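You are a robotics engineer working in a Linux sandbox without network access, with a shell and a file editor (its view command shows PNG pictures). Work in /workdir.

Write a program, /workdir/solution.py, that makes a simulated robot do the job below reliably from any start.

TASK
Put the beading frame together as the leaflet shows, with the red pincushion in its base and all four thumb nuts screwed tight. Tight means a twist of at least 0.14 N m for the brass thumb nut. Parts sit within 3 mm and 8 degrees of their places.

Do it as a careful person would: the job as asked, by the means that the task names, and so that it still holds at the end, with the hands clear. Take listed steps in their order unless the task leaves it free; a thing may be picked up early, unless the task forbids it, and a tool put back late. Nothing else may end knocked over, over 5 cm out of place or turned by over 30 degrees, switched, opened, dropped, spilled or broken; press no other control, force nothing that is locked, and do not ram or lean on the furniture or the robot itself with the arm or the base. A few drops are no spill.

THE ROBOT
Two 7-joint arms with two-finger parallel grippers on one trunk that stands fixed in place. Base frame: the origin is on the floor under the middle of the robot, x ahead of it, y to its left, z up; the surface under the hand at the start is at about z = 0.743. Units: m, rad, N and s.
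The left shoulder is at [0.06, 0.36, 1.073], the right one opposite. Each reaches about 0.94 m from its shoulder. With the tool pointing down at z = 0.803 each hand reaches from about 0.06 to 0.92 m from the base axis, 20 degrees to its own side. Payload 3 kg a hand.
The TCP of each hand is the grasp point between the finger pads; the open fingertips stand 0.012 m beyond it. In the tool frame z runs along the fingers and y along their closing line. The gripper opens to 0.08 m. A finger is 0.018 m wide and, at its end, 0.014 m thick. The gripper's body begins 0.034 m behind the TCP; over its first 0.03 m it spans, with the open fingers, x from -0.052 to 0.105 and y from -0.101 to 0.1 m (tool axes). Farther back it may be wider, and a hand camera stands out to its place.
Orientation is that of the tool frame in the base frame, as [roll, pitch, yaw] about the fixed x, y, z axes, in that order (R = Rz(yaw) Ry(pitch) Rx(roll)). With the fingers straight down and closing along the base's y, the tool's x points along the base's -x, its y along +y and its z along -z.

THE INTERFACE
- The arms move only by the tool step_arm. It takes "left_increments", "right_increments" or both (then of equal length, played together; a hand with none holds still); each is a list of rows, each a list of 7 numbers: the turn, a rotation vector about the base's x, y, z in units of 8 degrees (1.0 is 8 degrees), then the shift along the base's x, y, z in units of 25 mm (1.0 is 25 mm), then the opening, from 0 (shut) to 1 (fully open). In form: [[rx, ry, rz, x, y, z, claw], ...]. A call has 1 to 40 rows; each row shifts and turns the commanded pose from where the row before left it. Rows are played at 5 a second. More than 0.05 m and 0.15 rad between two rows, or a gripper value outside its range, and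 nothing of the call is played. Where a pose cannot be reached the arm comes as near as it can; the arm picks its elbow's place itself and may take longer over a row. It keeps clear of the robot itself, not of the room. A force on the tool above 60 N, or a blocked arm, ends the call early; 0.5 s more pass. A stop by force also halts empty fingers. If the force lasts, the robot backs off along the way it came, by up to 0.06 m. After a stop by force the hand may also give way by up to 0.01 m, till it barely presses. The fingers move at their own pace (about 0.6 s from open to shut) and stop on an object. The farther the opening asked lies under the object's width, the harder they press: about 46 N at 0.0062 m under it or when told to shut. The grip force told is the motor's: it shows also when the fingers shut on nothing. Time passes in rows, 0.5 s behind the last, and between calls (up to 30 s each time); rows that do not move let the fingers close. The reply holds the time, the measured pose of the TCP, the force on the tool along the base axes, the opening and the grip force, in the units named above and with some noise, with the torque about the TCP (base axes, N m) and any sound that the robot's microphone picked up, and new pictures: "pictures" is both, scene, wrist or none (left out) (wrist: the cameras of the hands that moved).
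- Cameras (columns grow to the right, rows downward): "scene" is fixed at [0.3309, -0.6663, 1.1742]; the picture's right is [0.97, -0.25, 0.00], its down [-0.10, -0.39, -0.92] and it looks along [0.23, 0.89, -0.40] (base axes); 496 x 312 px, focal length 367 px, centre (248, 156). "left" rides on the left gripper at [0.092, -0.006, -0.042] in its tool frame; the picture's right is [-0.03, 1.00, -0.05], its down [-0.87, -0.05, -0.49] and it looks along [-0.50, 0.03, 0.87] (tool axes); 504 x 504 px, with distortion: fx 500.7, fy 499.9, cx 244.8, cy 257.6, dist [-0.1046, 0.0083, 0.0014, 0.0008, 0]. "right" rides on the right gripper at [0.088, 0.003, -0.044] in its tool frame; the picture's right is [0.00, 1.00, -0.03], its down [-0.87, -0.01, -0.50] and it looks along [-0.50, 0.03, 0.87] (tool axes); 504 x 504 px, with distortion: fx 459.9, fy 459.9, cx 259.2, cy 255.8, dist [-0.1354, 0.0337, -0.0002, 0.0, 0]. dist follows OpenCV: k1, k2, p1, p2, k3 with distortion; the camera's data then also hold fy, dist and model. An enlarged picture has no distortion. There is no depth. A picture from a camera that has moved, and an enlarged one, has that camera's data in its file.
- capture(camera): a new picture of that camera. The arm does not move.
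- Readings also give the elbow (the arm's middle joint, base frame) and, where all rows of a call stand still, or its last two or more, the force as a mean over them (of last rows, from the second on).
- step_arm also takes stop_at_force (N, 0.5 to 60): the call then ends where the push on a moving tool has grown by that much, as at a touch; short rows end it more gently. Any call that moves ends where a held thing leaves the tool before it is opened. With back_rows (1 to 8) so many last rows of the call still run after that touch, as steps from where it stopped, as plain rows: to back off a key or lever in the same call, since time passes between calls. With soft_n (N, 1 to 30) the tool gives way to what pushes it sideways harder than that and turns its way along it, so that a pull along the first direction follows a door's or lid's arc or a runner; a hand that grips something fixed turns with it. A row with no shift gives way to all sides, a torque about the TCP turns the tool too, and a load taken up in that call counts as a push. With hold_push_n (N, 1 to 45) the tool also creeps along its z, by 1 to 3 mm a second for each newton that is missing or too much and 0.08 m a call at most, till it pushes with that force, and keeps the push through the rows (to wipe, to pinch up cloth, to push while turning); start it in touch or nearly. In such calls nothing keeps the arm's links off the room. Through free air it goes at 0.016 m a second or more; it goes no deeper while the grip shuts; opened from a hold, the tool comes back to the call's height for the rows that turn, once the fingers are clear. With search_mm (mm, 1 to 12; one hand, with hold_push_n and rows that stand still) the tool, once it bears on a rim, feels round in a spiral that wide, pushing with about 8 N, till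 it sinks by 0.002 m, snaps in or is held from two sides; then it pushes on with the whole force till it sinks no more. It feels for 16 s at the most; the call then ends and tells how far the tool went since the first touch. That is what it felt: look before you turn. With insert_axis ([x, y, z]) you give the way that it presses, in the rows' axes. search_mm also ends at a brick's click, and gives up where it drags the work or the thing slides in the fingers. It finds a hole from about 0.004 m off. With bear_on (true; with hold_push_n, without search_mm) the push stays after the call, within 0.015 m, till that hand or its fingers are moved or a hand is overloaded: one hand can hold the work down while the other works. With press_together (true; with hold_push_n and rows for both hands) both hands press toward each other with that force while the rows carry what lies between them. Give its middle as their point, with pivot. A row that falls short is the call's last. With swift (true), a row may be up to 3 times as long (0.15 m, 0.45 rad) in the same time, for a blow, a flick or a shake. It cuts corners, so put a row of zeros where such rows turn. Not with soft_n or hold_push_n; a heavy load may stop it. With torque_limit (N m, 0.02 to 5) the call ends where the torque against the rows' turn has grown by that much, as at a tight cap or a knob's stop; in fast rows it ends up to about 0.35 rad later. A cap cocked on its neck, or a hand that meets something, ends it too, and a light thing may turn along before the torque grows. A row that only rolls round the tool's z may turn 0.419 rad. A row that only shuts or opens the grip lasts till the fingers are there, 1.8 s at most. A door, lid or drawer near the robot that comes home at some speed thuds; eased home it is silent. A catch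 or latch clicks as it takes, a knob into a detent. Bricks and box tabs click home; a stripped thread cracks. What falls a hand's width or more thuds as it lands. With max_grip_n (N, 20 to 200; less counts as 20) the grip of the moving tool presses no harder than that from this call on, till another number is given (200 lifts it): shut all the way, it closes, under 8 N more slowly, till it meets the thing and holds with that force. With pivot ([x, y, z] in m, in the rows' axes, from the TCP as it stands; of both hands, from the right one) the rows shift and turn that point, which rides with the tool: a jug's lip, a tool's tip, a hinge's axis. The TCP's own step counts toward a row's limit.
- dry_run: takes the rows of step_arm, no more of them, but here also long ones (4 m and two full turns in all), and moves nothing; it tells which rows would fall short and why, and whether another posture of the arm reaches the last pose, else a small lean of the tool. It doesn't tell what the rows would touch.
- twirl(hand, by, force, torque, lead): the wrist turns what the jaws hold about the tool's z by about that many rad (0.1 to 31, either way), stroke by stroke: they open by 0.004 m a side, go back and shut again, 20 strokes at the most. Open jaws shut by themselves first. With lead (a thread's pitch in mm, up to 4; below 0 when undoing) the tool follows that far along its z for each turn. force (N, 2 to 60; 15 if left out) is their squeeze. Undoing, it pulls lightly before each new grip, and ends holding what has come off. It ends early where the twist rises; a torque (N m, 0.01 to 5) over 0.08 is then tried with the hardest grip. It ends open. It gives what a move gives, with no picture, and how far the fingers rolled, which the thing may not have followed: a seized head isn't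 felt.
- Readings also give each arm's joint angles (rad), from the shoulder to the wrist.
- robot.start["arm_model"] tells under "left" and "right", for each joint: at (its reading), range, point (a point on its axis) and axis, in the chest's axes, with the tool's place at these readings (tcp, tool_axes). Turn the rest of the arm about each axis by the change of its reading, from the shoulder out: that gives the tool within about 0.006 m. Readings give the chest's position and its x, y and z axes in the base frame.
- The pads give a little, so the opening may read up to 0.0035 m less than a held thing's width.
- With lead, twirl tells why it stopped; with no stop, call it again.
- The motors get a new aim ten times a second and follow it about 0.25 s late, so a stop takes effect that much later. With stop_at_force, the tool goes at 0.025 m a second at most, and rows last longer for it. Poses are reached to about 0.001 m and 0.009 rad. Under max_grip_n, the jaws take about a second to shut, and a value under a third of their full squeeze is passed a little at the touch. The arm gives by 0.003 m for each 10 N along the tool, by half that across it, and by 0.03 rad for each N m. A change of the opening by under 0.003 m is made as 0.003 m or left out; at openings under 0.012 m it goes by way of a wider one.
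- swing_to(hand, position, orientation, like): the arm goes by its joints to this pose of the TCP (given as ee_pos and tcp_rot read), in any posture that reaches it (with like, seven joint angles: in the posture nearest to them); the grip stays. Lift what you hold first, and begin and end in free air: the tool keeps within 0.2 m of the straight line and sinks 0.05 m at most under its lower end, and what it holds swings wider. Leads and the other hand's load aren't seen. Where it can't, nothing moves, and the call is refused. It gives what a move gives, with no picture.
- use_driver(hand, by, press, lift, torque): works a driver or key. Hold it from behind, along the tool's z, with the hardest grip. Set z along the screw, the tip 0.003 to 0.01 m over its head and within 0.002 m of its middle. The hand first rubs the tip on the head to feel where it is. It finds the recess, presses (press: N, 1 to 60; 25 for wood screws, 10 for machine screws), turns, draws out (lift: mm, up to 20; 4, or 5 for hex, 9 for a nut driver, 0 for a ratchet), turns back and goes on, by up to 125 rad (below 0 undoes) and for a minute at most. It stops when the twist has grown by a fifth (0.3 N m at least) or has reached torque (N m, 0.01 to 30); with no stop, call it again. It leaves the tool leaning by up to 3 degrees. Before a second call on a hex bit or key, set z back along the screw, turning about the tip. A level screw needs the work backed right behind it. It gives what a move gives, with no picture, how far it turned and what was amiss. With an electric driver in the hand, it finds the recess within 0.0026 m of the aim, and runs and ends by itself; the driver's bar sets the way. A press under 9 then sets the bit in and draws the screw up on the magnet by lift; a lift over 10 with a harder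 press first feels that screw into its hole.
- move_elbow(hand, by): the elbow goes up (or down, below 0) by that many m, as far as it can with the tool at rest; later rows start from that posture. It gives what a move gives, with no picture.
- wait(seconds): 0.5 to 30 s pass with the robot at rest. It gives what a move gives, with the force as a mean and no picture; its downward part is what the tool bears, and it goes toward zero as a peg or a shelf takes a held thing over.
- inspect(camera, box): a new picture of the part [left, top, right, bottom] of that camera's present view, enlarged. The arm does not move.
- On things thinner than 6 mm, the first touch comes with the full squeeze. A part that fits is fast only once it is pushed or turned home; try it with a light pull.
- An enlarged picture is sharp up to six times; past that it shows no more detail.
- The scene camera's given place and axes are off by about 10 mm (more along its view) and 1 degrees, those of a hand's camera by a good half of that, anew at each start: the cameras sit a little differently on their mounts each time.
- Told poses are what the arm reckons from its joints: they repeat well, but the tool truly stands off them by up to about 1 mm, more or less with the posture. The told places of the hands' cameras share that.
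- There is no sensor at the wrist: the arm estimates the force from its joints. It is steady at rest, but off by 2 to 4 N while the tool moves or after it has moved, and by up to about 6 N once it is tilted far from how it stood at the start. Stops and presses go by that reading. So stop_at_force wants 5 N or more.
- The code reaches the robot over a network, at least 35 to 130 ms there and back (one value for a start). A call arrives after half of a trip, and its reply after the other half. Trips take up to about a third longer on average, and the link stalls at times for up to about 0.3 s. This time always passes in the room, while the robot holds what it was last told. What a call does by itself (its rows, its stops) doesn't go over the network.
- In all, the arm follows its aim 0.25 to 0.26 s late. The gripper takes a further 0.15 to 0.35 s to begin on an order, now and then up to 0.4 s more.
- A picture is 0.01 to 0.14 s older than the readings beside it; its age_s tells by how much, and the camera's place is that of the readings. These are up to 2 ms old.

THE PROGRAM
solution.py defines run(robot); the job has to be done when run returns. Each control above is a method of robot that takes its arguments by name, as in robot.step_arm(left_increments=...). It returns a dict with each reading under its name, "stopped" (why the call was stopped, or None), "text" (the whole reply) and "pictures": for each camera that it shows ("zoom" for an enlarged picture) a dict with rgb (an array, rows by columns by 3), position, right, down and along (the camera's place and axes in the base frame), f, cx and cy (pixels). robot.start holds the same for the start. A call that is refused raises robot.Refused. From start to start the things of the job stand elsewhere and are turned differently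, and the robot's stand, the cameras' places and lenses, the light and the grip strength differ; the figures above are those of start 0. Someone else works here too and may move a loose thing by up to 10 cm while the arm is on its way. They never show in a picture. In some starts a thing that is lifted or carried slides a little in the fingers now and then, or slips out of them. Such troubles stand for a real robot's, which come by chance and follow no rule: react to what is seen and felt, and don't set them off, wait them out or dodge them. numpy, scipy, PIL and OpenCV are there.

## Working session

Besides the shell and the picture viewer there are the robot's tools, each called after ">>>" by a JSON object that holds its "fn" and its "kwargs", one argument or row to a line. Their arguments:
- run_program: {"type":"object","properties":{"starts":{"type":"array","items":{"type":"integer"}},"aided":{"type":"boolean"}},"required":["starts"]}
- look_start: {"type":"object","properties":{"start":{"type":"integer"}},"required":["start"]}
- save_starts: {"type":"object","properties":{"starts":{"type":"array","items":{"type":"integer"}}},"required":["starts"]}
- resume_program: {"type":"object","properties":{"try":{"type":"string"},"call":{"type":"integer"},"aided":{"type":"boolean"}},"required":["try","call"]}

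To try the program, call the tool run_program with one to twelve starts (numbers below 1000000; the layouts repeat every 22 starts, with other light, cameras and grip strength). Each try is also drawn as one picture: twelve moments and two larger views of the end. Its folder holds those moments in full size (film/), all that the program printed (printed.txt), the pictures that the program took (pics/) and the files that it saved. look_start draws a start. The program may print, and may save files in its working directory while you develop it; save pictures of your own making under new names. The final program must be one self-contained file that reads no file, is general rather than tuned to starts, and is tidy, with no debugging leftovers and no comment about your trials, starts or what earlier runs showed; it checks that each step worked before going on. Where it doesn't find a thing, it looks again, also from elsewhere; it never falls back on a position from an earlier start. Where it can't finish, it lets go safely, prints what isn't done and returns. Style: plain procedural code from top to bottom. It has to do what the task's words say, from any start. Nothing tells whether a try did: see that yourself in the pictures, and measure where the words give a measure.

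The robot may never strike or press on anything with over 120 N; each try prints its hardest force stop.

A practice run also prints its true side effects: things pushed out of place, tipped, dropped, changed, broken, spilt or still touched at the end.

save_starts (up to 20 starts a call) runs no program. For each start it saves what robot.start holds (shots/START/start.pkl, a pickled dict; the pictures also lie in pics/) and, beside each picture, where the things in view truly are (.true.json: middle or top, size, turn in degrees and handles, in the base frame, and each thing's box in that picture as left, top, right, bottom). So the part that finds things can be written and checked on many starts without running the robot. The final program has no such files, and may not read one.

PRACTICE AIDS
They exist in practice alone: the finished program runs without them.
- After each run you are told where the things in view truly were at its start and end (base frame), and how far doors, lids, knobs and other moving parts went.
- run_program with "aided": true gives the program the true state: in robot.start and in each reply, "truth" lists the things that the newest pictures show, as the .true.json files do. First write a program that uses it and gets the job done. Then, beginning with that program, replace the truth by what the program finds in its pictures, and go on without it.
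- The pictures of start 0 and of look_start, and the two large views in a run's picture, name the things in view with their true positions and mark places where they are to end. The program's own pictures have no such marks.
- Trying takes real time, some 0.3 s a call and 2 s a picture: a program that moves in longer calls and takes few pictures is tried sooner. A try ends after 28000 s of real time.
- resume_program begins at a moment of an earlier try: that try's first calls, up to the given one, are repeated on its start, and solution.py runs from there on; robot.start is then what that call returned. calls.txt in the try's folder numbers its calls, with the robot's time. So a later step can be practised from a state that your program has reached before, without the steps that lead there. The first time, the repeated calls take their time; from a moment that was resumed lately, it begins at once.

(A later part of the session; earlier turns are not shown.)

```bash
cd /workdir && cat src/60_room.py src/65_plan.py
```

```text
# ---------------------------------------------------------------- keeping clear of things

MAP = new_area((0.1, -0.85), (1.1, 1.9), 2 * MM)
SIDE_ROOM = 0.58
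# Points on the gripper's body, on its camera and on the box opposite, in the tool's frame.
PALM = MM * np.vstack([grid([x], np.linspace(-98, 98, count), [z]) for x, z, count in
                       [(0, -34, 23)] + [(side * x, z, count) for side in (-1, 1) for x, z, count in
                                         ((7, -34, 23), (14, -34, 23), (21, -41, 23), (27, -52, 15), (32, -70, 11), (32, -95, 9))]]
                      + [grid([x], [-17, -6, 6, 17], [z]) for x, z in ((50, -68), (72, -53), (83, -47), (94, -41), (102, -52), (109, -63))]
                      + [grid([-32, -43, -53], [-15, -5, 5, 15], [-41]), grid([-53], [-15, -5, 5, 15], [-60, -80])])


def finger_points(opening):
    """Points on both fingers, in the tool's frame."""
    outline = [(0, 12, 14)] + [(side * x, z, thickness) for side in (-1, 1)
                               for x, z, thickness in ((5, 11.7, 14), (9, 7.5, 14), (10, -7, 15), (11, -22, 21))]
    return np.vstack([grid([x * MM], side * (opening / 2 + np.linspace(0, thickness * MM, 5)), [z * MM])
                      for x, z, thickness in outline for side in (-1, 1)])


def arm_points(hand, tools):
    """Points along the middle of the wrist and the forearm."""
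    along = tools[..., :3, 2]
    elbow, wrist, forearm, outward = arm_shape(hand, place_of(tools), along)
    points = [elbow] + [place_of(tools) - back * along for back in (0.14, 0.18, 0.22, 0.26)]
    for aside, back in itertools.product((-0.06, 0.06), (0, 0.07, 0.14, 0.21, 0.28)):
        points.append(wrist - back * forearm + aside * (back < 0.2) * np.cross(along, outward))
    return np.stack(points, -2)


def cells_of(area, points):
    cells = np.rint((points[..., :2] - area["corner"]) / area["cell"]).astype(int)
    return tuple(np.moveaxis(np.clip(cells, 0, np.array(area["counts"]) - 1), -1, 0))


def room_under(points, heights, area=MAP):
    return points[..., 2] - heights[cells_of(area, points)]


def grown(heights, by):
    steps = round(by / MAP["cell"])
    squared = cv2.dilate(heights, np.ones((3, 3)), iterations=round(0.41 * steps))
    return cv2.dilate(squared, cv2.getStructuringElement(cv2.MORPH_CROSS, (3, 3)), iterations=steps - round(0.41 * steps))


def skin_of(job, part):
    return apply(part["frame"], job["shapes"][part["kind"]]["skin"])


def heights_of(job, parts):
    heights = np.full(MAP["counts"], job["table"], np.float32)
    for part in parts:
        skin = skin_of(job, part)
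        np.maximum.at(heights, cells_of(MAP, skin), np.float32(skin[:, 2]))
    return heights


def seat_frame(job, seat):
    return job["base"] @ seat["local"]


def seated_part(job, seat):
    return {"kind": seat["kind"], "frame": seat_frame(job, seat), "seat": seat}


def assembled(job):
    """The base and the parts that are in their seats."""
    return [{"kind": "base", "frame": job["base"]}] + [seated_part(job, seat) for seat in job["seats"] if seat["filled"]]


def built_shape(job):
    """The base and the large bodies of the parts in their seats, as one shape."""
    solids = list(DRAWINGS["base"]["solids"])
    for seat in job["seats"]:
        rot, place = rot_of(seat["local"]), place_of(seat["local"]) / (MM * job["scale"])
        solids += [(form, place + rot @ middle, abs(rot) @ half) for form, middle, half in DRAWINGS[seat["kind"]]["solids"]
                   if seat["filled"] and max(half) >= 20]
    return make_shape({**DRAWINGS["base"], "solids": solids}, job["scale"])


def same_part(one, two):
    return one["kind"] == two["kind"] and length(place_of(one["frame"]) - place_of(two["frame"])) < 0.008


def find_wall(job, views):
    """A point at the foot of the wall where the table ends on the left, and the direction into the wall."""
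    origin, normals = at_height(place_of(job["base"]), job["table"]), turn(np.arange(-35, 36)[:, None] * DEG * Z) @ Y
    distances, along = np.arange(0.42, 0.85, 0.004), np.linspace(-0.4, 0.2, 40)
    points = origin + normals[:, None, None] * distances[:, None, None] + np.cross(normals, Z)[:, None, None] * along[:, None]
    total, count = 0, 0
    for view in views:
        seen, shade = shows(view, points), np.log(sample(cv2.blur(np.float32(view["rgb"]), (3, 3)), project(view, points)) + 20) @ MIX.T
        both = seen[:, 4:] & seen[:, :-4]
        total, count = total + (shade[:, 4:] - shade[:, :-4]) * both[..., None], count + both
    steps = total / np.maximum(count, 1)[..., None]
    scores = length((steps / (length(steps)[..., None] + 0.1)).mean(2))
    angle, distance = np.unravel_index(scores.argmax(), scores.shape)
    return (origin + normals[angle] * distances[distance + 2], normals[angle]) if scores.max() > 0.4 else (origin + SIDE_ROOM * Y, Y)


def map_things(job, views):
    """Maps the heights of all things that are not parts of the kit."""
    relief = measure_relief(views, new_area(MAP["corner"], np.multiply(MAP["counts"], MAP["cell"]), 5 * MM), job["table"], 0.3)
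    job["things"] = np.float32(relief["heights"][cells_of(relief, cell_places(MAP))])
    # The strip between the robot and the nearest bare cells is out of view, but also off the table.
    bare = job["things"] < job["table"] + 0.02
    job["things"][:int(np.median(bare.argmax(0)[bare.any(0)])) + 12] = job["table"]
    job["wall"] = find_wall(job, views)
    job["things"][wall_gap(job, at_height(cell_places(MAP), 0.0)) < 0.015] = 2.0
    for part in assembled(job):
        unmap(job, part)


def unmap(job, part):
    """Takes a part of the kit out of the map of the other things."""
    things, levels = job["things"], skin_of(job, part)[:, 2]
    halo = grown(heights_of(job, [part]), 0.034 if part["kind"] == "leg" else 0.024) > job["table"] + MM
    if FOLDS[part["kind"]] == 24:
        halo &= cv2.morphologyEx(things, cv2.MORPH_OPEN, np.ones((17, 17))) < levels.max() + 0.06
    things[halo] = np.minimum(things[halo], levels.min() + 0.005)


def obstacles(job, without=None, parts=None):
    """Height maps, grown by the room that fingers, gripper and arm need."""
    parts = heights_of(job, [part for part in parts or job["loose"] + assembled(job) if not (without and same_part(part, without))])
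    both = np.maximum(parts, job["things"])
    return {"parts": parts, "near parts": grown(parts, 0.004), "things": grown(job["things"], 0.008),
            "all": grown(both, 0.01), "wide": np.maximum(grown(parts, 0.02), grown(job["things"], 0.04)),
            "arm": np.max([grown(both, radius) + drop for radius, drop in ((0.066, 0.025), (0.054, 0.045), (0.034, 0.056))], axis=0)}


def moving_points(job, hand):
    """Points on the gripper, the fingers and what they hold, in the tool's frame."""
    points = [PALM[::2], finger_points(job["now"][hand + "_grip_width"])[::2]]
    if held := holding(job, hand):
        points.append(apply(held["frame"], job["shapes"][held["kind"]]["points"][::7]))
    return np.vstack(points)


def headroom(job, hand, tools, layer):
    """The least height of the hand, its load and the arm above the mapped things, per tool pose."""
    return np.minimum(room_under(apply(tools, moving_points(job, hand)), job["maps"][layer]).min(-1),
                      room_under(arm_points(hand, tools), job["maps"]["arm"]).min(-1))


def within_reach(hand, tools):
    """The tool poses, drawn toward the shoulder or away from it where the arm needs that."""
    for _ in range(4):
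        wrist = arm_shape(hand, place_of(tools), tools[..., :3, 2])[1] - shoulder(hand)
        excess = np.maximum(length(wrist) - LONGEST_SPAN, 0) - np.maximum(0.25 - length(wrist[..., :2]), 0)
        tools = shifted(tools, -unit(wrist * [1, 1, 0]) * excess[..., None])
    return tools


def travel(job, hand, goal):
    """Goes up, across and down to the goal, no higher than is needed to clear everything."""
    start = job["aim"][hand]
    routes = []
    for height in np.arange(min(start[2, 3], goal[2, 3], 1.2), 1.22, 0.02):
        ends = within_reach(hand, np.array([shifted(tool, Z * max(height - tool[2, 3], 0)) for tool in (start, goal)]))
        across = within_reach(hand, tool_path(hand, *ends))
        upright = np.concatenate([tool_path(hand, start, ends[0]), tool_path(hand, goal, ends[1])])
        slanted = upright[length(upright[:, None, :2, 3] - [start[:2, 3], goal[:2, 3]]).min(1) > 0.008]
        room = headroom(job, hand, np.concatenate([ends, across]), "wide").min()
        room = min(room - 0.025, headroom(job, hand, np.concatenate([ends, slanted]), "all").min())
        routes.append((min(room, 0), height, ends[0], across))
        if room > 0:
            break
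    *_, top, across = max(routes, key=lambda route: route[:2])
    if length(place_of(top) - place_of(start)) > 2 * MM:
        move(job, hand, top)
    cruise(job, hand, across)
    if apart(job["aim"][hand], across[-1]):
        move(job, hand, across[-1])
    if not np.allclose(job["aim"][hand], goal, atol=1e-4):
        move(job, hand, goal)


def vantage_points(job, hand, points, rot, nearest):
    """Tool poses from which the camera sees the points, with what speaks against each, and its lines of sight."""
    centre, mount = points.mean(0), camera_in_tool(job, hand)
    outward = unit((centre - shoulder(hand)) * [1, 1, 0])
    rots = np.array([rot] + [rot_of(rolled(hand, centre + 0.1 * Z, unit(lean * outward - Z), roll))
                             for lean in (0, 0.5) for roll in (1.2, 0, -1.5, -3)])
    rays = unit(grid(np.linspace(-0.42, 0.42, 7), np.linspace(-0.36, 0.24, 5), [1]))
    spots = apply(mount, np.vstack([rays * nearest * farther for farther in (1, 1.2, 1.45, 1.75, 2.2)]))
    tools = pose(centre - rotate(pose(rot=rots), spots), rots[:, None]).reshape(-1, 4, 4)
    misfit = np.repeat(np.arange(len(rots)) > 0, len(spots)) * 1.5
    keep = np.flatnonzero((strain(hand, tools) < 0.95) & (tools[:, 2, 3] < 1.3))
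    keep = keep[headroom(job, hand, tools[keep], "all") > 0.02]
    tools, eyes = tools[keep], place_of(tools[keep] @ mount)
    camera = {**job["lens"][hand], "frame": mount, "centre": np.array([job["lens"][hand][key] for key in ("cx", "cy")])}
    lost = ~shows({**camera, "open": open_pixels(job, hand, camera, np.eye(4))}, apply(inverse(tools), points))
    sights = unit(eyes - centre)
    blocked = (room_under(centre + sights[:, None] * np.arange(0.07, 0.2, 0.01)[:, None], job["maps"]["all"]) < 0).any(1)
    misfit = misfit[keep] + 4 * lost.mean(1) + blocked + 0.7 * length(eyes - centre) / nearest + 4 * np.maximum(0.75 - sights[:, 2], 0)
    return tools, misfit, sights


def look_at(job, hand, groups, rot, count, nearest=0.16):
    """Pictures of each group of points from some well-separated places, with the tool turned as given if it can be."""
    tools, misfit, sights = vantage_points(job, hand, np.vstack(groups), rot, nearest)
    if not len(tools):
        raise RuntimeError("there is no place to look from")
    chosen, views = [], []
    for _ in range(count):
        chosen.insert(0, misfit.argmin())
        misfit = misfit + 2.5 * np.exp(-length(sights - sights[chosen[0]]) / 0.3)
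    for tool in tools[chosen]:
        travel(job, hand, tool)
        views += [picture(job, hand, group) for group in groups]
    return views


# ---------------------------------------------------------------- choosing hand, grasp and stopovers

# Per kind, in millimetres and degrees: the width between the pads, the points to hold, how far the TCP may
# stay short of them, the greatest lean about the closing line, and the turns about the part's length.
HOLDS = {
    "cushion": (43, [(0, 0, 19)], [2], 180, [0]),
    "leg": (20, [(0, 0, 48)], [3, 7, 10], 120, [0]),
    "slat": (24, [(x, 0, 0) for x in (-36, -18, 0, 18, 36)], [3, 8.5], 45, [0, -90, 90]),
    "roller": (22, [(x, 0, 0) for x in (-52, -30, 0, 30, 52)], [3], 45, np.arange(-90, 91, 7.5)),
    "nut": (26, [(0, 0, 5.5), (0, 0, -5.5)], [2, 4.5], 180, [0]),
}
# The turns from upright in which a part may be set down on the way, and in which it then comes to rest.
STOPOVERS = {"cushion": [(67, 67), (88, 88), (110, 88), (180, 180)], "leg": [(0, 0), (90, 90)], "slat": [(0, 0), (63, 0)],
             "roller": [(0, 0), (40, 40)], "nut": [(0, 0), (22.5, 0), (90, 90), (105, 90), (180, 180)]}
HOPELESS = 50.0
THREAD_LENGTH = 0.006


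def symmetries(kind):
    spins = turn(np.arange(FOLDS[kind])[:, None] * -2 * np.pi / FOLDS[kind] * Z)
    return pose(rot=np.concatenate([spins, spins @ turn(np.pi * X)]) if kind in ("slat", "roller") else spins)


def blinded(job, kind, grasp):
    """The share of the hand camera's view that a part covers when it is held so."""
    camera, solids = grasp @ camera_in_tool(job, "left"), job["shapes"][kind]["solids"]
    rays = np.multiply.outer(np.arange(0.02, 0.12, 0.005), unit(grid(np.linspace(-0.45, 0.45, 13), np.linspace(-0.4, 0.3, 5), [1])))
    return 1.0 if distance_to(solids, place_of(camera)) < 0.025 else (distance_to(solids, apply(camera, rays)) < 0.002).any(0).mean()


def list_grasps(job, kind):
    """The tool's poses in the part's frame, the widths that the fingers meet there, and what speaks against each."""
    width, points, shorts, lean, rolls = HOLDS[kind]
    grasps = []
    for point, short, pitch, roll in itertools.product(points, shorts, np.arange(-lean, lean + 1, 7.5), rolls):
        rot = turn(roll * DEG * X) @ turn(pitch * DEG * Y) @ DOWN
        tool = pose((np.multiply(point, job["scale"]) - short * rot[:, 2]) * MM, rot)
        room = distance_to(job["shapes"][kind]["solids"], apply(tool, PALM)).min()
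        if room > (0.012 if kind in ("slat", "roller") else 0.002) and (blind := blinded(job, kind, tool)) < 0.75:
            grasps.append((tool, (10 if kind == "slat" and roll else width) * MM * job["scale"],
                           0.04 * short + 0.02 * abs(point[0]) + 5 * max(blind - 0.55, 0)))
    return [np.array(column) for column in zip(*grasps)]


def finger_costs(tools, widths, maps, floor):
    """What speaks against lowering the open fingers at each tool pose, and the opening that suits it best."""
    costs, spares = [], np.array([0.014, 0.009, 0.005])
    shut = finger_points(0.0)
    sides = np.sign(finger_points(1.0)) * Y
    for spare in spares:
        fingers = apply(tools, shut + sides * (widths + spare)[:, None, None] / 2)
        cost = 30 * (0.014 - spare) + HOPELESS * (fingers[..., 2].min(-1) < floor)
        cost += 20 * (room_under(fingers, maps["parts"]) < 0).mean(-1) + 3 * (room_under(fingers, maps["near parts"]) < 0).mean(-1)
        if "close" in maps:
            depth = -room_under(fingers[:, shut[:, 2] > 0], maps["close"]["heights"], maps["close"])
            cost += 7 * np.minimum((np.clip(depth / 0.016, 0, 1) ** 1.5).mean(-1), 0.6)
        costs.append(cost)
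    return np.min(costs, axis=0), widths + spares[np.argmin(costs, axis=0)]


def tool_costs(hand, tools, widths, maps, floor):
    """What speaks against each tool pose, and the opening to go with it."""
    costs, openings = np.full((2, *tools.shape[:-2]), HOPELESS)
    able = (tools[..., 2, 2] < -0.17) & (abs(tools[..., 2, 1]) < 0.72)
    able[able] = strain(hand, tools[able]) < 1
    tools = tools[able]
    palm = apply(tools, PALM)
    widths, floor = (np.broadcast_to(values, able.shape)[able] for values in (widths, floor))
    cost, openings[able] = finger_costs(tools, widths, maps, floor)
    cost += 1.5 * (1 + tools[:, 2, 2]) + 0.3 * length(tools[:, :2, 2]) + 1.5 * abs(tools[:, 2, 1]) + 0.8 * strain(hand, tools) ** 2
    cost += 9 * np.maximum(0.77 + tools[:, 2, 2], 0)
    for room, wanted, steep in ((room_under(palm, maps["near parts"]), 0.003, 0.002), (room_under(palm, maps["things"]), 0.015, 0.02),
                                (room_under(arm_points(hand, tools), maps["arm"]), 0.025, 0.02)):
        cost += (np.maximum(wanted - room.min(-1), 0) / steep) ** 2
    costs[able] = np.where(cost < 6, cost, HOPELESS)
    return costs, openings


def grasp_table(job, kind, frame, maps):
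    """Tool poses (copy, grasp) on a part at that pose, with their costs and openings (hand, copy, grasp)."""
    grasps, widths, dislike = job["grasps"][kind]
    tools = frame @ symmetries(kind)[:, None] @ grasps
    floor = apply(frame, job["shapes"][kind]["points"])[:, 2].min()
    if kind in ("slat", "roller"):
        # There is room under these on the legs, and between the rails of their tray.
        floor = floor - (0.03 if floor > job["table"] + 0.07 else 0.008 * (abs(grasps[:, 0, 3]) < 0.024))
    floor = np.maximum(floor, job["table"]) + 0.5 * MM
    costs, openings = np.swapaxes([tool_costs(hand, tools, widths, maps, floor) for hand in HANDS], 0, 1)
    return tools, costs + dislike, openings


def free_spots(job, kind, maps):
    """A few bare places in front of the work where a part can be set down for a new grasp."""
    bare = np.maximum(maps["parts"], job["things"])[::5, ::5] < job["table"] + 0.008
    room, places = ndimage.distance_transform_edt(bare) * 5 * MAP["cell"], cell_places(MAP)[::5, ::5]
    ahead = max(0.46, job["base"][0, 3] - 0.24)
    unfit = (room < length(job["shapes"][kind]["points"][:, :2]).max() + 0.025) | (places[..., 0] < ahead - 0.07)
    misfits = [length(places - (ahead, aside)) + 1.5 * np.maximum(0.13 - room, 0) + 10 * unfit for aside in (0, -0.22, 0.22)]
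    return [at_height(places.reshape(-1, 2)[misfit.argmin()], job["table"]) for misfit in misfits if misfit.min() < 10]


def list_stopovers(job, kind, maps):
    """Poses for setting a part down, the poses it then rests in, and the costs (hand, grasp) at both."""
    stopovers = []
    for spot, (set_down, rest) in itertools.product(free_spots(job, kind, maps), STOPOVERS[kind]):
        for heading in np.arange(0, 360 / (FOLDS[kind] if set_down % 180 == 0 else 1), 45):
            frames = [resting(job["shapes"][kind], turn(heading * DEG * Z) @ turn(tilt * DEG * X), spot) for tilt in (set_down, rest)]
            costs = [grasp_table(job, kind, frame, maps)[1].min(1) for frame in frames[:1 + (set_down != rest)]]
            stopovers.append((*frames, costs[0] + 2.5 + 0.5 * (set_down != rest), costs[-1]))
    return stopovers


def stroke_lengths(costs):
    """For how many further steps of clockwise turn each grasp of a nut (hand, copy, grasp) stays possible."""
    return np.cumprod([np.roll(costs < 4, -step, axis=1) for step in range(17)], axis=0).sum(0) - 1


def entry_frame(job, seat):
    """Where a part is let go: in its seat or, for a nut, at the start of the thread."""
    return shifted(seat_frame(job, seat), THREAD_LENGTH * Z * (seat["kind"] == "nut"))


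def seat_costs(job, seat):
    costs = grasp_table(job, seat["kind"], entry_frame(job, seat), job["maps"])[1]
    return (costs + 3 / np.maximum(stroke_lengths(costs), 0.5) if seat["kind"] == "nut" else costs).min(1)


def best_move(job, part, seat, maps, onward):
    """The cheapest way to take the part to one of the onward places (costs, pose to set down in, pose at rest)."""
    tools, costs, openings = grasp_table(job, part["kind"], part["frame"], maps)
    for failed in part.get("failed", ()):
        costs += 4 * np.exp(-(length(np.cross(tools[..., :3, 1], failed[:3, 1])) / 0.55) ** 2 - length(place_of(tools - failed)) / 0.03)
    totals = costs.min(1) + np.array([option[0] for option in onward])
    option, hand, grasp = np.unravel_index(totals.argmin(), totals.shape)
    copy = costs[hand, :, grasp].argmin()
    return {"cost": totals.min(), "part": part, "seat": seat, "hand": HANDS[hand], "tool": tools[copy, grasp],
            "opening": openings[hand, copy, grasp], "width": job["grasps"][part["kind"]][1][grasp],
            "stopover": onward[option][1:], "onward": onward}


def loss_by_waiting(job, part, stage):
    """How much harder the part will be to grasp once the first kinds of parts, that many, are in their seats."""
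    kinds = list(COUNTS)[:stage]
    then = [other for other in job["loose"] + assembled(job) if other["kind"] not in kinds]
    then += [{"kind": seat["kind"], "frame": seat_frame(job, seat)} for seat in job["seats"] if seat["kind"] in kinds]
    now, later = (grasp_table(job, part["kind"], part["frame"], obstacles(job, part, parts))[1].min() for parts in (None, then))
    return np.clip(later - now, 0, 4)


def plan_clearing(job):
    """A move that sets aside a part which the growing frame would shut in, or None."""
    for part in job["loose"]:
        if part["kind"] in ("slat", "roller", "nut") and loss_by_waiting(job, part, list(COUNTS).index(part["kind"])) > 1.8:
            stopovers = [(putting, down, rest) for down, rest, putting, _ in list_stopovers(job, part["kind"], job["maps"])]
            if stopovers and (plan := best_move(job, part, None, obstacles(job, part), stopovers))["cost"] < HOPELESS:
                return plan
    return None


def plan_move(job, parts, seats):
    """Which of the parts to take next, toward which of the seats, and how. Far seats come first."""
    kind = seats[0]["kind"]
    around = [obstacles(job, part) for part in parts]
    goals = [[(seat_costs(job, seat),)] for seat in seats]
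    urgency = [loss_by_waiting(job, part, list(COUNTS).index(kind) + 1) for part in parts]
    for with_stopovers in (False, True):
        stopovers, plans = list_stopovers(job, kind, job["maps"]) if with_stopovers else [], []
        for seat, goal in zip(seats, goals):
            onward = goal
            for _ in range(3):
                later = np.min([option[0] for option in onward], axis=0)
                onward = goal + [(putting + (taking + later).min(), down, rest) for down, rest, putting, taking in stopovers]
            plans.append([best_move(job, part, seat, maps, onward) for part, maps in zip(parts, around)])
        costs = np.array([[plan["cost"] for plan in row] for row in plans])
        order = costs + 1 - urgency - 40 * np.array([seat_frame(job, seat)[:1, 3] for seat in seats]) * (kind in ("leg", "roller"))
        order[linear_sum_assignment(np.minimum(costs, 6))] -= 1
        row, column = np.unravel_index(order.argmin(), order.shape)
        if costs[row, column] < 3.5 and costs.min(1).max() < HOPELESS:
            break
    return plans[row][column]




def plan_next(job, parts, seats):
    """The next move. A roller seat that is too far is reached by taking a seated roller anew, with a slanted hand."""
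    plan = plan_move(job, parts, seats)
    seated = [part for part in assembled(job) if part["kind"] == seats[0]["kind"] == "roller"]
    if plan["cost"] >= HOPELESS and seated:
        return min(plan, plan_move(job, seated, seats), key=lambda option: min(option["cost"], HOPELESS))
    return plan
```

```bash
cd /workdir && cat src/70_act.py
```

```text
# ---------------------------------------------------------------- keeping track of the parts

SEEN = 0.3


def part_points(job, part, margin=0.008):
    """The corners of a box round the part."""
    points = job["shapes"][part["kind"]]["points"]
    return apply(part["frame"], grid(*zip(points.min(0) - margin, points.max(0) + margin)))


def covers_near(job, place, but=None):
    """The other parts that may hide something at the place."""
    return [(job["shapes"][part["kind"]]["solids"], part["frame"]) for part in assembled(job)[1:]
            if part["kind"] != but and distance_to(job["shapes"][part["kind"]]["solids"], apply(inverse(part["frame"]), place)) < 0.05]


def wanted(job, kind):
    """How many parts of that kind should be lying about."""
    return sum(seat["kind"] == kind and not seat["filled"] for seat in job["seats"]) - bool(job["held"] and job["held"]["kind"] == kind)


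def locate_base(job, views, guesses):
    """Takes the base to be at that one of the guesses where the pictures show it best, with what is on it."""
    shape = built_shape(job)
    frame, score = max((fit(views_of(views, place_of(guess)), shape, guess, (8, 6, 4, 3, 2, 2), SLACK["base"])
                        for guess in [job["base"]] + guesses if length(place_of(guess - job["base"])) < 0.2), key=lambda found: found[1])
    if score > 1.2 * SEEN:
        spin = wrap(turn_vector(rot_of(frame) @ rot_of(job["base"]).T)[2], np.pi)
        job["base"] = pose(at_height(place_of(frame), job["base"][2, 3]), turn(spin * Z) @ rot_of(job["base"]))


def take_stock(job, views, corner, size):
    """Replaces what was known about the base and the loose parts in that region by what the pictures show."""
    def covered(part):
        place = middle_of(job, part)
        return np.all(abs(place[:2] - corner - np.divide(size, 2)) < np.divide(size, 2) - 0.03) and len(views_of(views, place)) > 1

    sightings = search(job, views, ["base"] + [kind for kind in COUNTS if wanted(job, kind)], corner, size)
    if covered(assembled(job)[0]):
        locate_base(job, views, [found["frame"] for found in sightings if found["kind"] == "base" and covered(found)][:3])
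    known = [part for part in job["loose"] if not covered(part)]
    fresh = distinct(job, [found for found in sightings if found["kind"] != "base" and found["score"] > SEEN], assembled(job) + known)
    fresh = [{**found, "frame": levelled(job, found["kind"], found["frame"])} for found in fresh
             if sum(kind == found["kind"] and length(middle_of(job, found) - place) < 0.015 for kind, place in job["mistaken"]) < 2]
    ranked = sorted(known + fresh, key=lambda part: -part["score"])
    job["loose"] = [part for kind in COUNTS for part in [part for part in ranked if part["kind"] == kind][:wanted(job, kind)]]
    for part in job["loose"]:
        unmap(job, part)
    job["maps"] = obstacles(job)


def look_over_table(job, views):
    map_things(job, views)
    take_stock(job, views, (0.22, -0.7), (0.8, 1.6))


def look_over(job, hand, place):
    """Looks again at everything round the place."""
    park(job, OTHER[hand])
    region = at_height(place, job["table"] + 0.02) + grid((-0.15, 0, 0.15), (-0.15, 0, 0.15), [0])
    take_stock(job, look_at(job, hand, [region], rot_of(job["aim"][hand]), 4, nearest=0.4), place[:2] - 0.256, (0.512, 0.512))


def doubt(job, hand, part, why):
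    """Looks again round a part that is not as it seemed. A sighting that misleads twice is ignored from then on."""
    job["mistaken"].append((part["kind"], middle_of(job, part)))
    look_over(job, hand, middle_of(job, part))
    raise RuntimeError(f"the {part['kind']} {why}")


# ---------------------------------------------------------------- taking a part

def way_out(tool):
    """The steepest direction in which the open fingers slide off a part."""
    return unit(Z - tool[2, 1] * tool[:3, 1])


def raised(hand, tool, by):
    return within_reach(hand, shifted(tool, way_out(tool) * by))


def study(job, plan):
    """Looks closely at the part that is to be taken. Gives the plan for its exact pose."""
    part, hand, kind = plan["part"], plan["hand"], plan["part"]["kind"]
    middle, low = middle_of(job, part), kind == "nut" or part["frame"][2, 2] < 0.9
    views = look_at(job, hand, [part_points(job, part, 0.03 if kind == "nut" else 0.012)], rot_of(plan["tool"]), 3,
                    nearest=0.26 if kind in ("slat", "roller") else 0.18)
    frame, score = examine(job, views, kind, part["frame"])
    if score < SEEN + 0.1 * (kind in ("slat", "roller")):
        doubt(job, hand, part, "is not where it was seen")
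    part["frame"] = frame
    job["maps"], maps = obstacles(job), obstacles(job, part)
    if low and kind not in ("slat", "roller"):
        maps["close"] = measure_relief(views, new_area(middle[:2] - 0.06, (0.12, 0.12), 1.5 * MM), job["table"], 0.045)
    return best_move(job, part, plan["seat"], maps, [(costs + HOPELESS * (np.array(HANDS) != hand)[:, None], *poses)
                                                     for costs, *poses in plan["onward"]])


def take(job, plan):
    hand, part, kind = plan["hand"], plan["part"], plan["part"]["kind"]
    if plan["cost"] >= HOPELESS:
        doubt(job, HANDS[int(part["frame"][1, 3] < 0)], part, "cannot be brought to its place")
    park(job, OTHER[hand])
    set_opening(job, hand, FULL_OPENING)
    plan = study(job, plan)
    if plan["cost"] >= HOPELESS:
        raise RuntimeError(f"the {kind} lies otherwise than it seemed")
    tool = plan["tool"]
    job["opening"][hand] = plan["opening"]
    travel(job, hand, raised(hand, tool, 0.06))
    frame, score = fit([picture(job, hand, part_points(job, part))], job["shapes"][kind], part["frame"], (3, 2, 1, 1), [0.01] * 3 + [0.002] * 3)
    if score < 0.6 * SEEN or length(place_of(frame) - place_of(part["frame"])) > 0.004:
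        look_over(job, hand, place_of(tool))
        raise RuntimeError(f"the {kind} has moved")
    part.setdefault("failed", []).append(tool)
    if settle(job, hand, raised(hand, tool, 0.024), 0.6 * MM, stop_at_force=10) or move(job, hand, tool, stop_at_force=10):
        if job["aim"][hand][2, 3] - tool[2, 3] > 0.003:
            move(job, hand, raised(hand, tool, 0.06))
            raise RuntimeError(f"something kept the fingers from the {kind}")
        move(job, hand, shifted(job["aim"][hand], 0.5 * MM * Z))
    set_opening(job, hand, 0.0, max_grip_n=20 if kind == "cushion" else 200)
    width = job["now"][hand + "_grip_width"]
    if not -(0.02 if kind == "cushion" else 0.0045) < width - plan["width"] < 0.002:
        set_opening(job, hand, plan["opening"])
        move(job, hand, raised(hand, tool, 0.06))
        raise RuntimeError(f"the fingers did not close on the {kind} as they should")
    job["loose"] = [other for other in job["loose"] if other is not part]
    part.get("seat", {}).update(filled=False, done=False)
    job["held"] = {"hand": hand, "kind": kind, "width": width, "frame": squared(job, kind, inverse(tool_pose(job, hand)) @ part["frame"]),
                   "seat": plan["seat"], "stopover": plan["stopover"], "tries": 0}
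    job["maps"] = obstacles(job)
    follow(job, hand, within_reach(hand, shifted(tool, np.outer((0.004, 0.01, 0.018, 0.03, 0.045, 0.06), Z))))
    check_hold(job)


def squared(job, kind, frame):
    """A part's pose in the tool after the closing fingers have centred it and turned it to lie against them."""
    rot, middle = rot_of(frame), job["shapes"][kind]["solids"][0][1]
    if kind in ("leg", "slat"):
        side = rot[:, abs(rot[1]).argmax()]
        rot = turn(turn_between(side, np.sign(side[1]) * Y)) @ rot
    elif kind != "cushion":
        axis = rot[:, 0 if kind == "roller" else 2]
        rot = turn(turn_between(axis, unit(axis * [1, 0, 1]))) @ rot
    return pose(apply(frame, middle) * [1, 0, 1] - rot @ middle, rot)


def fit_hold(job, view, tool, kind, frame):
    """A held part's pose in a picture. It has most likely sunk between the pads, but may also have turned."""
    shape, up = job["shapes"][kind], way_out(tool)
    pivot = inverse(frame) @ pose(place_of(tool), np.c_[np.cross(tool[:3, 1], up), tool[:3, 1], up])
    if kind == "roller":
        pivot[1:3, 3] = 0
    if kind == "cushion":
        across, squeeze = pivot[:3, 1], 0.9 - job["held"]["width"] / (HOLDS[kind][0] * MM * job["scale"])
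        shape = {**shape, "points": shape["points"] - squeeze * np.outer(shape["points"] @ across, across),
                 "solids": [(form, middle, half * [1 - squeeze, 1 - squeeze, 1]) for form, middle, half in shape["solids"]]}
    roll = 0.05 if kind == "roller" else 0.003
    trials = [(change, (2, 2, 1.5, 1.3), (roll, 0.002, 0.005, 0.0001, 0.0006, 0.002), 5 * abs(change[5]))
              for change in grid([0], [0], [0], [0], [0], np.arange(2.5, -11, -2.5) * MM)]
    trials += [(change, (5, 4, 3, 2, 1.5, 1.3), (4 * roll, 0.1, 0.005, 0.001, 0.0006, 0.003), 0.13)
               for change in grid((-0.25, 0, 0.25) if kind == "roller" else [0], (-0.15, 0, 0.15), [0], [0], [0], (0, -0.004))]
    found = [(*fit([view], shape, nudged(frame @ pivot, change) @ inverse(pivot), reaches, slack, pivot=pivot), doubt)
             for change, reaches, slack, doubt in trials]
    return max(found, key=lambda result: result[1] - result[2])[:2]


def check_hold(job):
    """Measures how the part sits in the fingers, since it may have slid."""
    held, hand = job["held"], job["held"]["hand"]
    view = picture(job, hand, part_points(job, {**held, "frame": tool_pose(job, hand) @ held["frame"]}, 0.005), of_load=True)
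    tool = tool_pose(job, hand)
    held["frame"] = inverse(tool) @ fit_hold(job, view, tool, held["kind"], tool @ held["frame"])[0]


# ---------------------------------------------------------------- setting a part down

# How far above its seat a part first meets its socket or stud, in millimetres.
ENTRY = {"cushion": 15, "leg": 16, "slat": 28, "roller": 18, "nut": 0}


def carrying_poses(job, target):
    """The tool poses that would bring the held part to the target or a pose like it, and their costs."""
    held = job["held"]
    tools = target @ symmetries(held["kind"]) @ inverse(held["frame"])
    costs = tool_costs(held["hand"], tools, held["width"], job["maps"], job["table"] - 2 * MM)[0]
    if held["kind"] == "nut" and not held["stopover"]:
        costs = costs + 3 / np.maximum(stroke_lengths(costs[None])[0], 0.5)
    return tools, costs + 0.05 * length(turn_vector(rot_of(tools) @ rot_of(job["aim"][held["hand"]]).T))


def carrying_pose(job, target):
    tools, costs = carrying_poses(job, target)
    if costs.min() >= HOPELESS:
        raise RuntimeError(f"the {job['held']['kind']} cannot be brought there as it is held")
    return tools[costs.argmin()]


def back_off(job, hand, path):
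    """Leaves a contact, in which the arm's aim may have come to differ from its pose."""
    follow(job, hand, path, exact=False)
    job["aim"][hand] = tool_pose(job, hand)


def let_go(job, hand, kind):
    job.update(held=None, maps=obstacles(job))
    set_opening(job, hand, HOLDS[kind][0] * MM * job["scale"] + 0.009, exact=False)
    back_off(job, hand, [raised(hand, job["aim"][hand], by) for by in (0, 0.008, 0.02, 0.04, 0.06)])


def legs_under(job, seat):
    """The seats of the legs whose studs go through the part in that seat."""
    return [other for other in job["seats"] if other["kind"] == "leg" and distance_to(
        job["shapes"][seat["kind"]]["solids"], apply(inverse(seat["local"]), at_height(place_of(other["local"]), seat["local"][2, 3]))) < 0]


def measure_seat(job, hand, seat, rot):
    """The exact pose for the part in that seat, from close pictures of its socket or its studs."""
    frame, scale = seat_frame(job, seat), job["scale"]
    box = grid(*[(-0.02, 0.02)] * 3)
    if seat["kind"] in ("cushion", "leg"):
        views = look_at(job, hand, [place_of(frame) + box * [1, 1, 0.2]], rot, 2)
        base, score = fit(views, rims_only(job["shapes"]["base"]), job["base"], (5, 3, 2, 1, 0.7, 0.5),
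                          (1e-6, 1e-6, 0.003, 0.004, 0.004, 0.002), pivot=seat["local"])
        found = base @ seat["local"]
    else:
        legs = [seat_frame(job, leg) for leg in legs_under(job, seat)]
        views = look_at(job, hand, [apply(leg, 0.075 * scale * Z) + box for leg in legs], rot, 2, nearest=0.08 + 0.07 * len(legs))
        tips, scores = zip(*(measure_stud(job, views[index::len(legs)], leg) for index, leg in enumerate(legs)))
        spin = wrap(turn_between(frame[:3, 0], (tips[-1] - tips[0]) * [1, 1, 0])[2], np.pi)
        found, score = pose(np.mean(tips, axis=0) + (seat["local"][2, 3] - STUD_TIP * scale) * Z, turn(spin * Z) @ rot_of(frame)), min(scores)
    if score < 0.8 * SEEN:
        look_over(job, hand, place_of(job["base"]))
        raise RuntimeError(f"the place for the {seat['kind']} is not where it was")
    return found


def measure_stud(job, views, leg):
    """The tip of a leg's stud, and how plainly the pictures show it with what is round it."""
    tip = pose(STUD_TIP * job["scale"] * Z)
    covers = covers_near(job, place_of(leg @ tip), but="leg")
    rollers = [part["frame"] for part in assembled(job) if part["kind"] == "roller" and length(place_of(part["frame"] - leg)[:2]) < 0.11]
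    shape, guess = (job["shapes"]["roller"], rollers[0]) if rollers else (job["shapes"]["leg"], leg)
    found, score = fit(views, shape, guess, (5, 4, 3, 2, 1, 0.7), [0.02] * 3 + [0.004, 0.004, 0.002], () if rollers else covers, inverse(guess) @ leg @ tip)
    leg = shifted(leg, apply(found @ inverse(guess), place_of(leg @ tip)) - place_of(leg @ tip))
    stud = only(job["shapes"]["leg"], job["shapes"]["leg"]["points"][:, 2] > 0.062 * job["scale"])
    return place_of(fit(views, stud, leg, (1.5, 1, 0.7, 0.5), [0.01] * 3 + [0.001] * 3, covers, tip)[0] @ tip), score


def lower(job, tool, target, entry):
    """Lowers the held part till it bears. If it stops at its way in, tries it turned a little, then feels for the way."""
    hand = job["held"]["hand"]
    for aim in spun(tool, place_of(target), (0, 0.014, -0.014, 0)):
        if not settle(job, hand, shifted(aim, (entry + 0.004) * Z), stop_at_force=8):
            move(job, hand, shifted(aim, -0.01 * Z), stop_at_force=8)
        if not entry or not entry - 0.005 < job["aim"][hand][2, 3] - tool[2, 3] < entry + 0.008:
            break
        move(job, hand, shifted(job["aim"][hand], 0.007 * Z))
    if entry and 0.005 < job["aim"][hand][2, 3] - tool[2, 3] < entry + 0.015:
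        follow(job, hand, [job["aim"][hand]] * 4, hold_push_n=8, search_mm=4 + job["held"]["tries"], insert_axis=[0, 0, -1])
    return tool_pose(job, hand)[2, 3] - tool[2, 3] < 0.006


def mount(job):
    """Puts the held part into its seat and makes sure that it sits there."""
    held = job["held"]
    hand, kind, seat = held["hand"], held["kind"], held["seat"]
    lift, entry = THREAD_LENGTH * Z * (kind == "nut"), ENTRY[kind] * MM * job["scale"]
    target = shifted(measure_seat(job, hand, seat, rot_of(carrying_pose(job, entry_frame(job, seat)))), lift)
    travel(job, hand, within_reach(hand, shifted(carrying_pose(job, target), (entry + 0.025) * Z)))
    check_hold(job)
    tool = carrying_pose(job, target)
    if not lower(job, tool, target, entry):
        back_off(job, hand, tool_path(hand, job["aim"][hand], within_reach(hand, shifted(tool, (entry + 0.03) * Z))))
        raise RuntimeError(f"the {kind} did not go home")
    seat.update(filled=True, done=kind != "nut", turned=0.0, doubts=0)
    try:
        if kind == "nut":
            seat["turned"] = start_thread(job, target)
    finally:
        let_go(job, hand, kind)
    if kind != "nut":
        check_seat(job, hand, seat)


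def check_seat(job, hand, seat):
    part = seated_part(job, seat)
    views = look_at(job, hand, [part_points(job, part)], rot_of(job["aim"][hand]), 2, nearest=0.26 if part["kind"] in ("slat", "roller") else 0.17)
    frame, score = fit(views, job["shapes"][part["kind"]], part["frame"], (5, 4, 3, 2, 1, 0.7), SLACK[part["kind"]])
    off = inverse(part["frame"]) @ frame
    if score < 0.8 * SEEN or length(place_of(off)) > 0.005 or off[2, 2] < np.cos(10 * DEG):
        job["loose"].append({"kind": part["kind"], "frame": frame, "score": SEEN})
        give_up_seat(job, seat)


def give_up_seat(job, seat):
    seat.update(filled=False, done=False)
    job.update(last_seen=place_of(seat_frame(job, seat)), searches=0)
    raise RuntimeError(f"the {seat['kind']} does not sit in its place")


def spare_stopover(job):
    """A pose in which the held part can be set down however it sits in the fingers, and the pose it may rest in."""
    held, shape = job["held"], job["shapes"][job["held"]["kind"]]
    options = [(down, rest, -rest[2, 2]) for down, rest, *_ in list_stopovers(job, held["kind"], job["maps"])]
    for spot, heading, lean in itertools.product(free_spots(job, held["kind"], job["maps"]), range(0, 360, 45), range(-30, 31, 10)):
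        down = resting(shape, turn(heading * DEG * Z) @ turn(lean * DEG * Y) @ DOWN @ rot_of(held["frame"]), spot)
        options.append((down, down, 6 + 200 * (down[2, 3] - job["table"])))
    if not options:
        raise RuntimeError(f"there is no bare place for the {held['kind']}")
    return min(options, key=lambda option: carrying_poses(job, option[0])[1].min() + option[2])[:2]


def set_aside(job):
    """Sets the held part down on a bare place of the table, from where it can be taken anew."""
    held = job["held"]
    hand, kind = held["hand"], held["kind"]
    if not held["stopover"] or carrying_poses(job, held["stopover"][0])[1].min() >= HOPELESS:
        held["stopover"] = spare_stopover(job)
    down, rest = held["stopover"]
    travel(job, hand, shifted(carrying_pose(job, down), 0.035 * Z))
    check_hold(job)
    move(job, hand, shifted(carrying_pose(job, down), 0.02 * Z))
    move(job, hand, shifted(job["aim"][hand], -0.026 * Z), stop_at_force=7)
    job["loose"].append({"kind": kind, "frame": rest, "score": 0.6})
    let_go(job, hand, kind)
```

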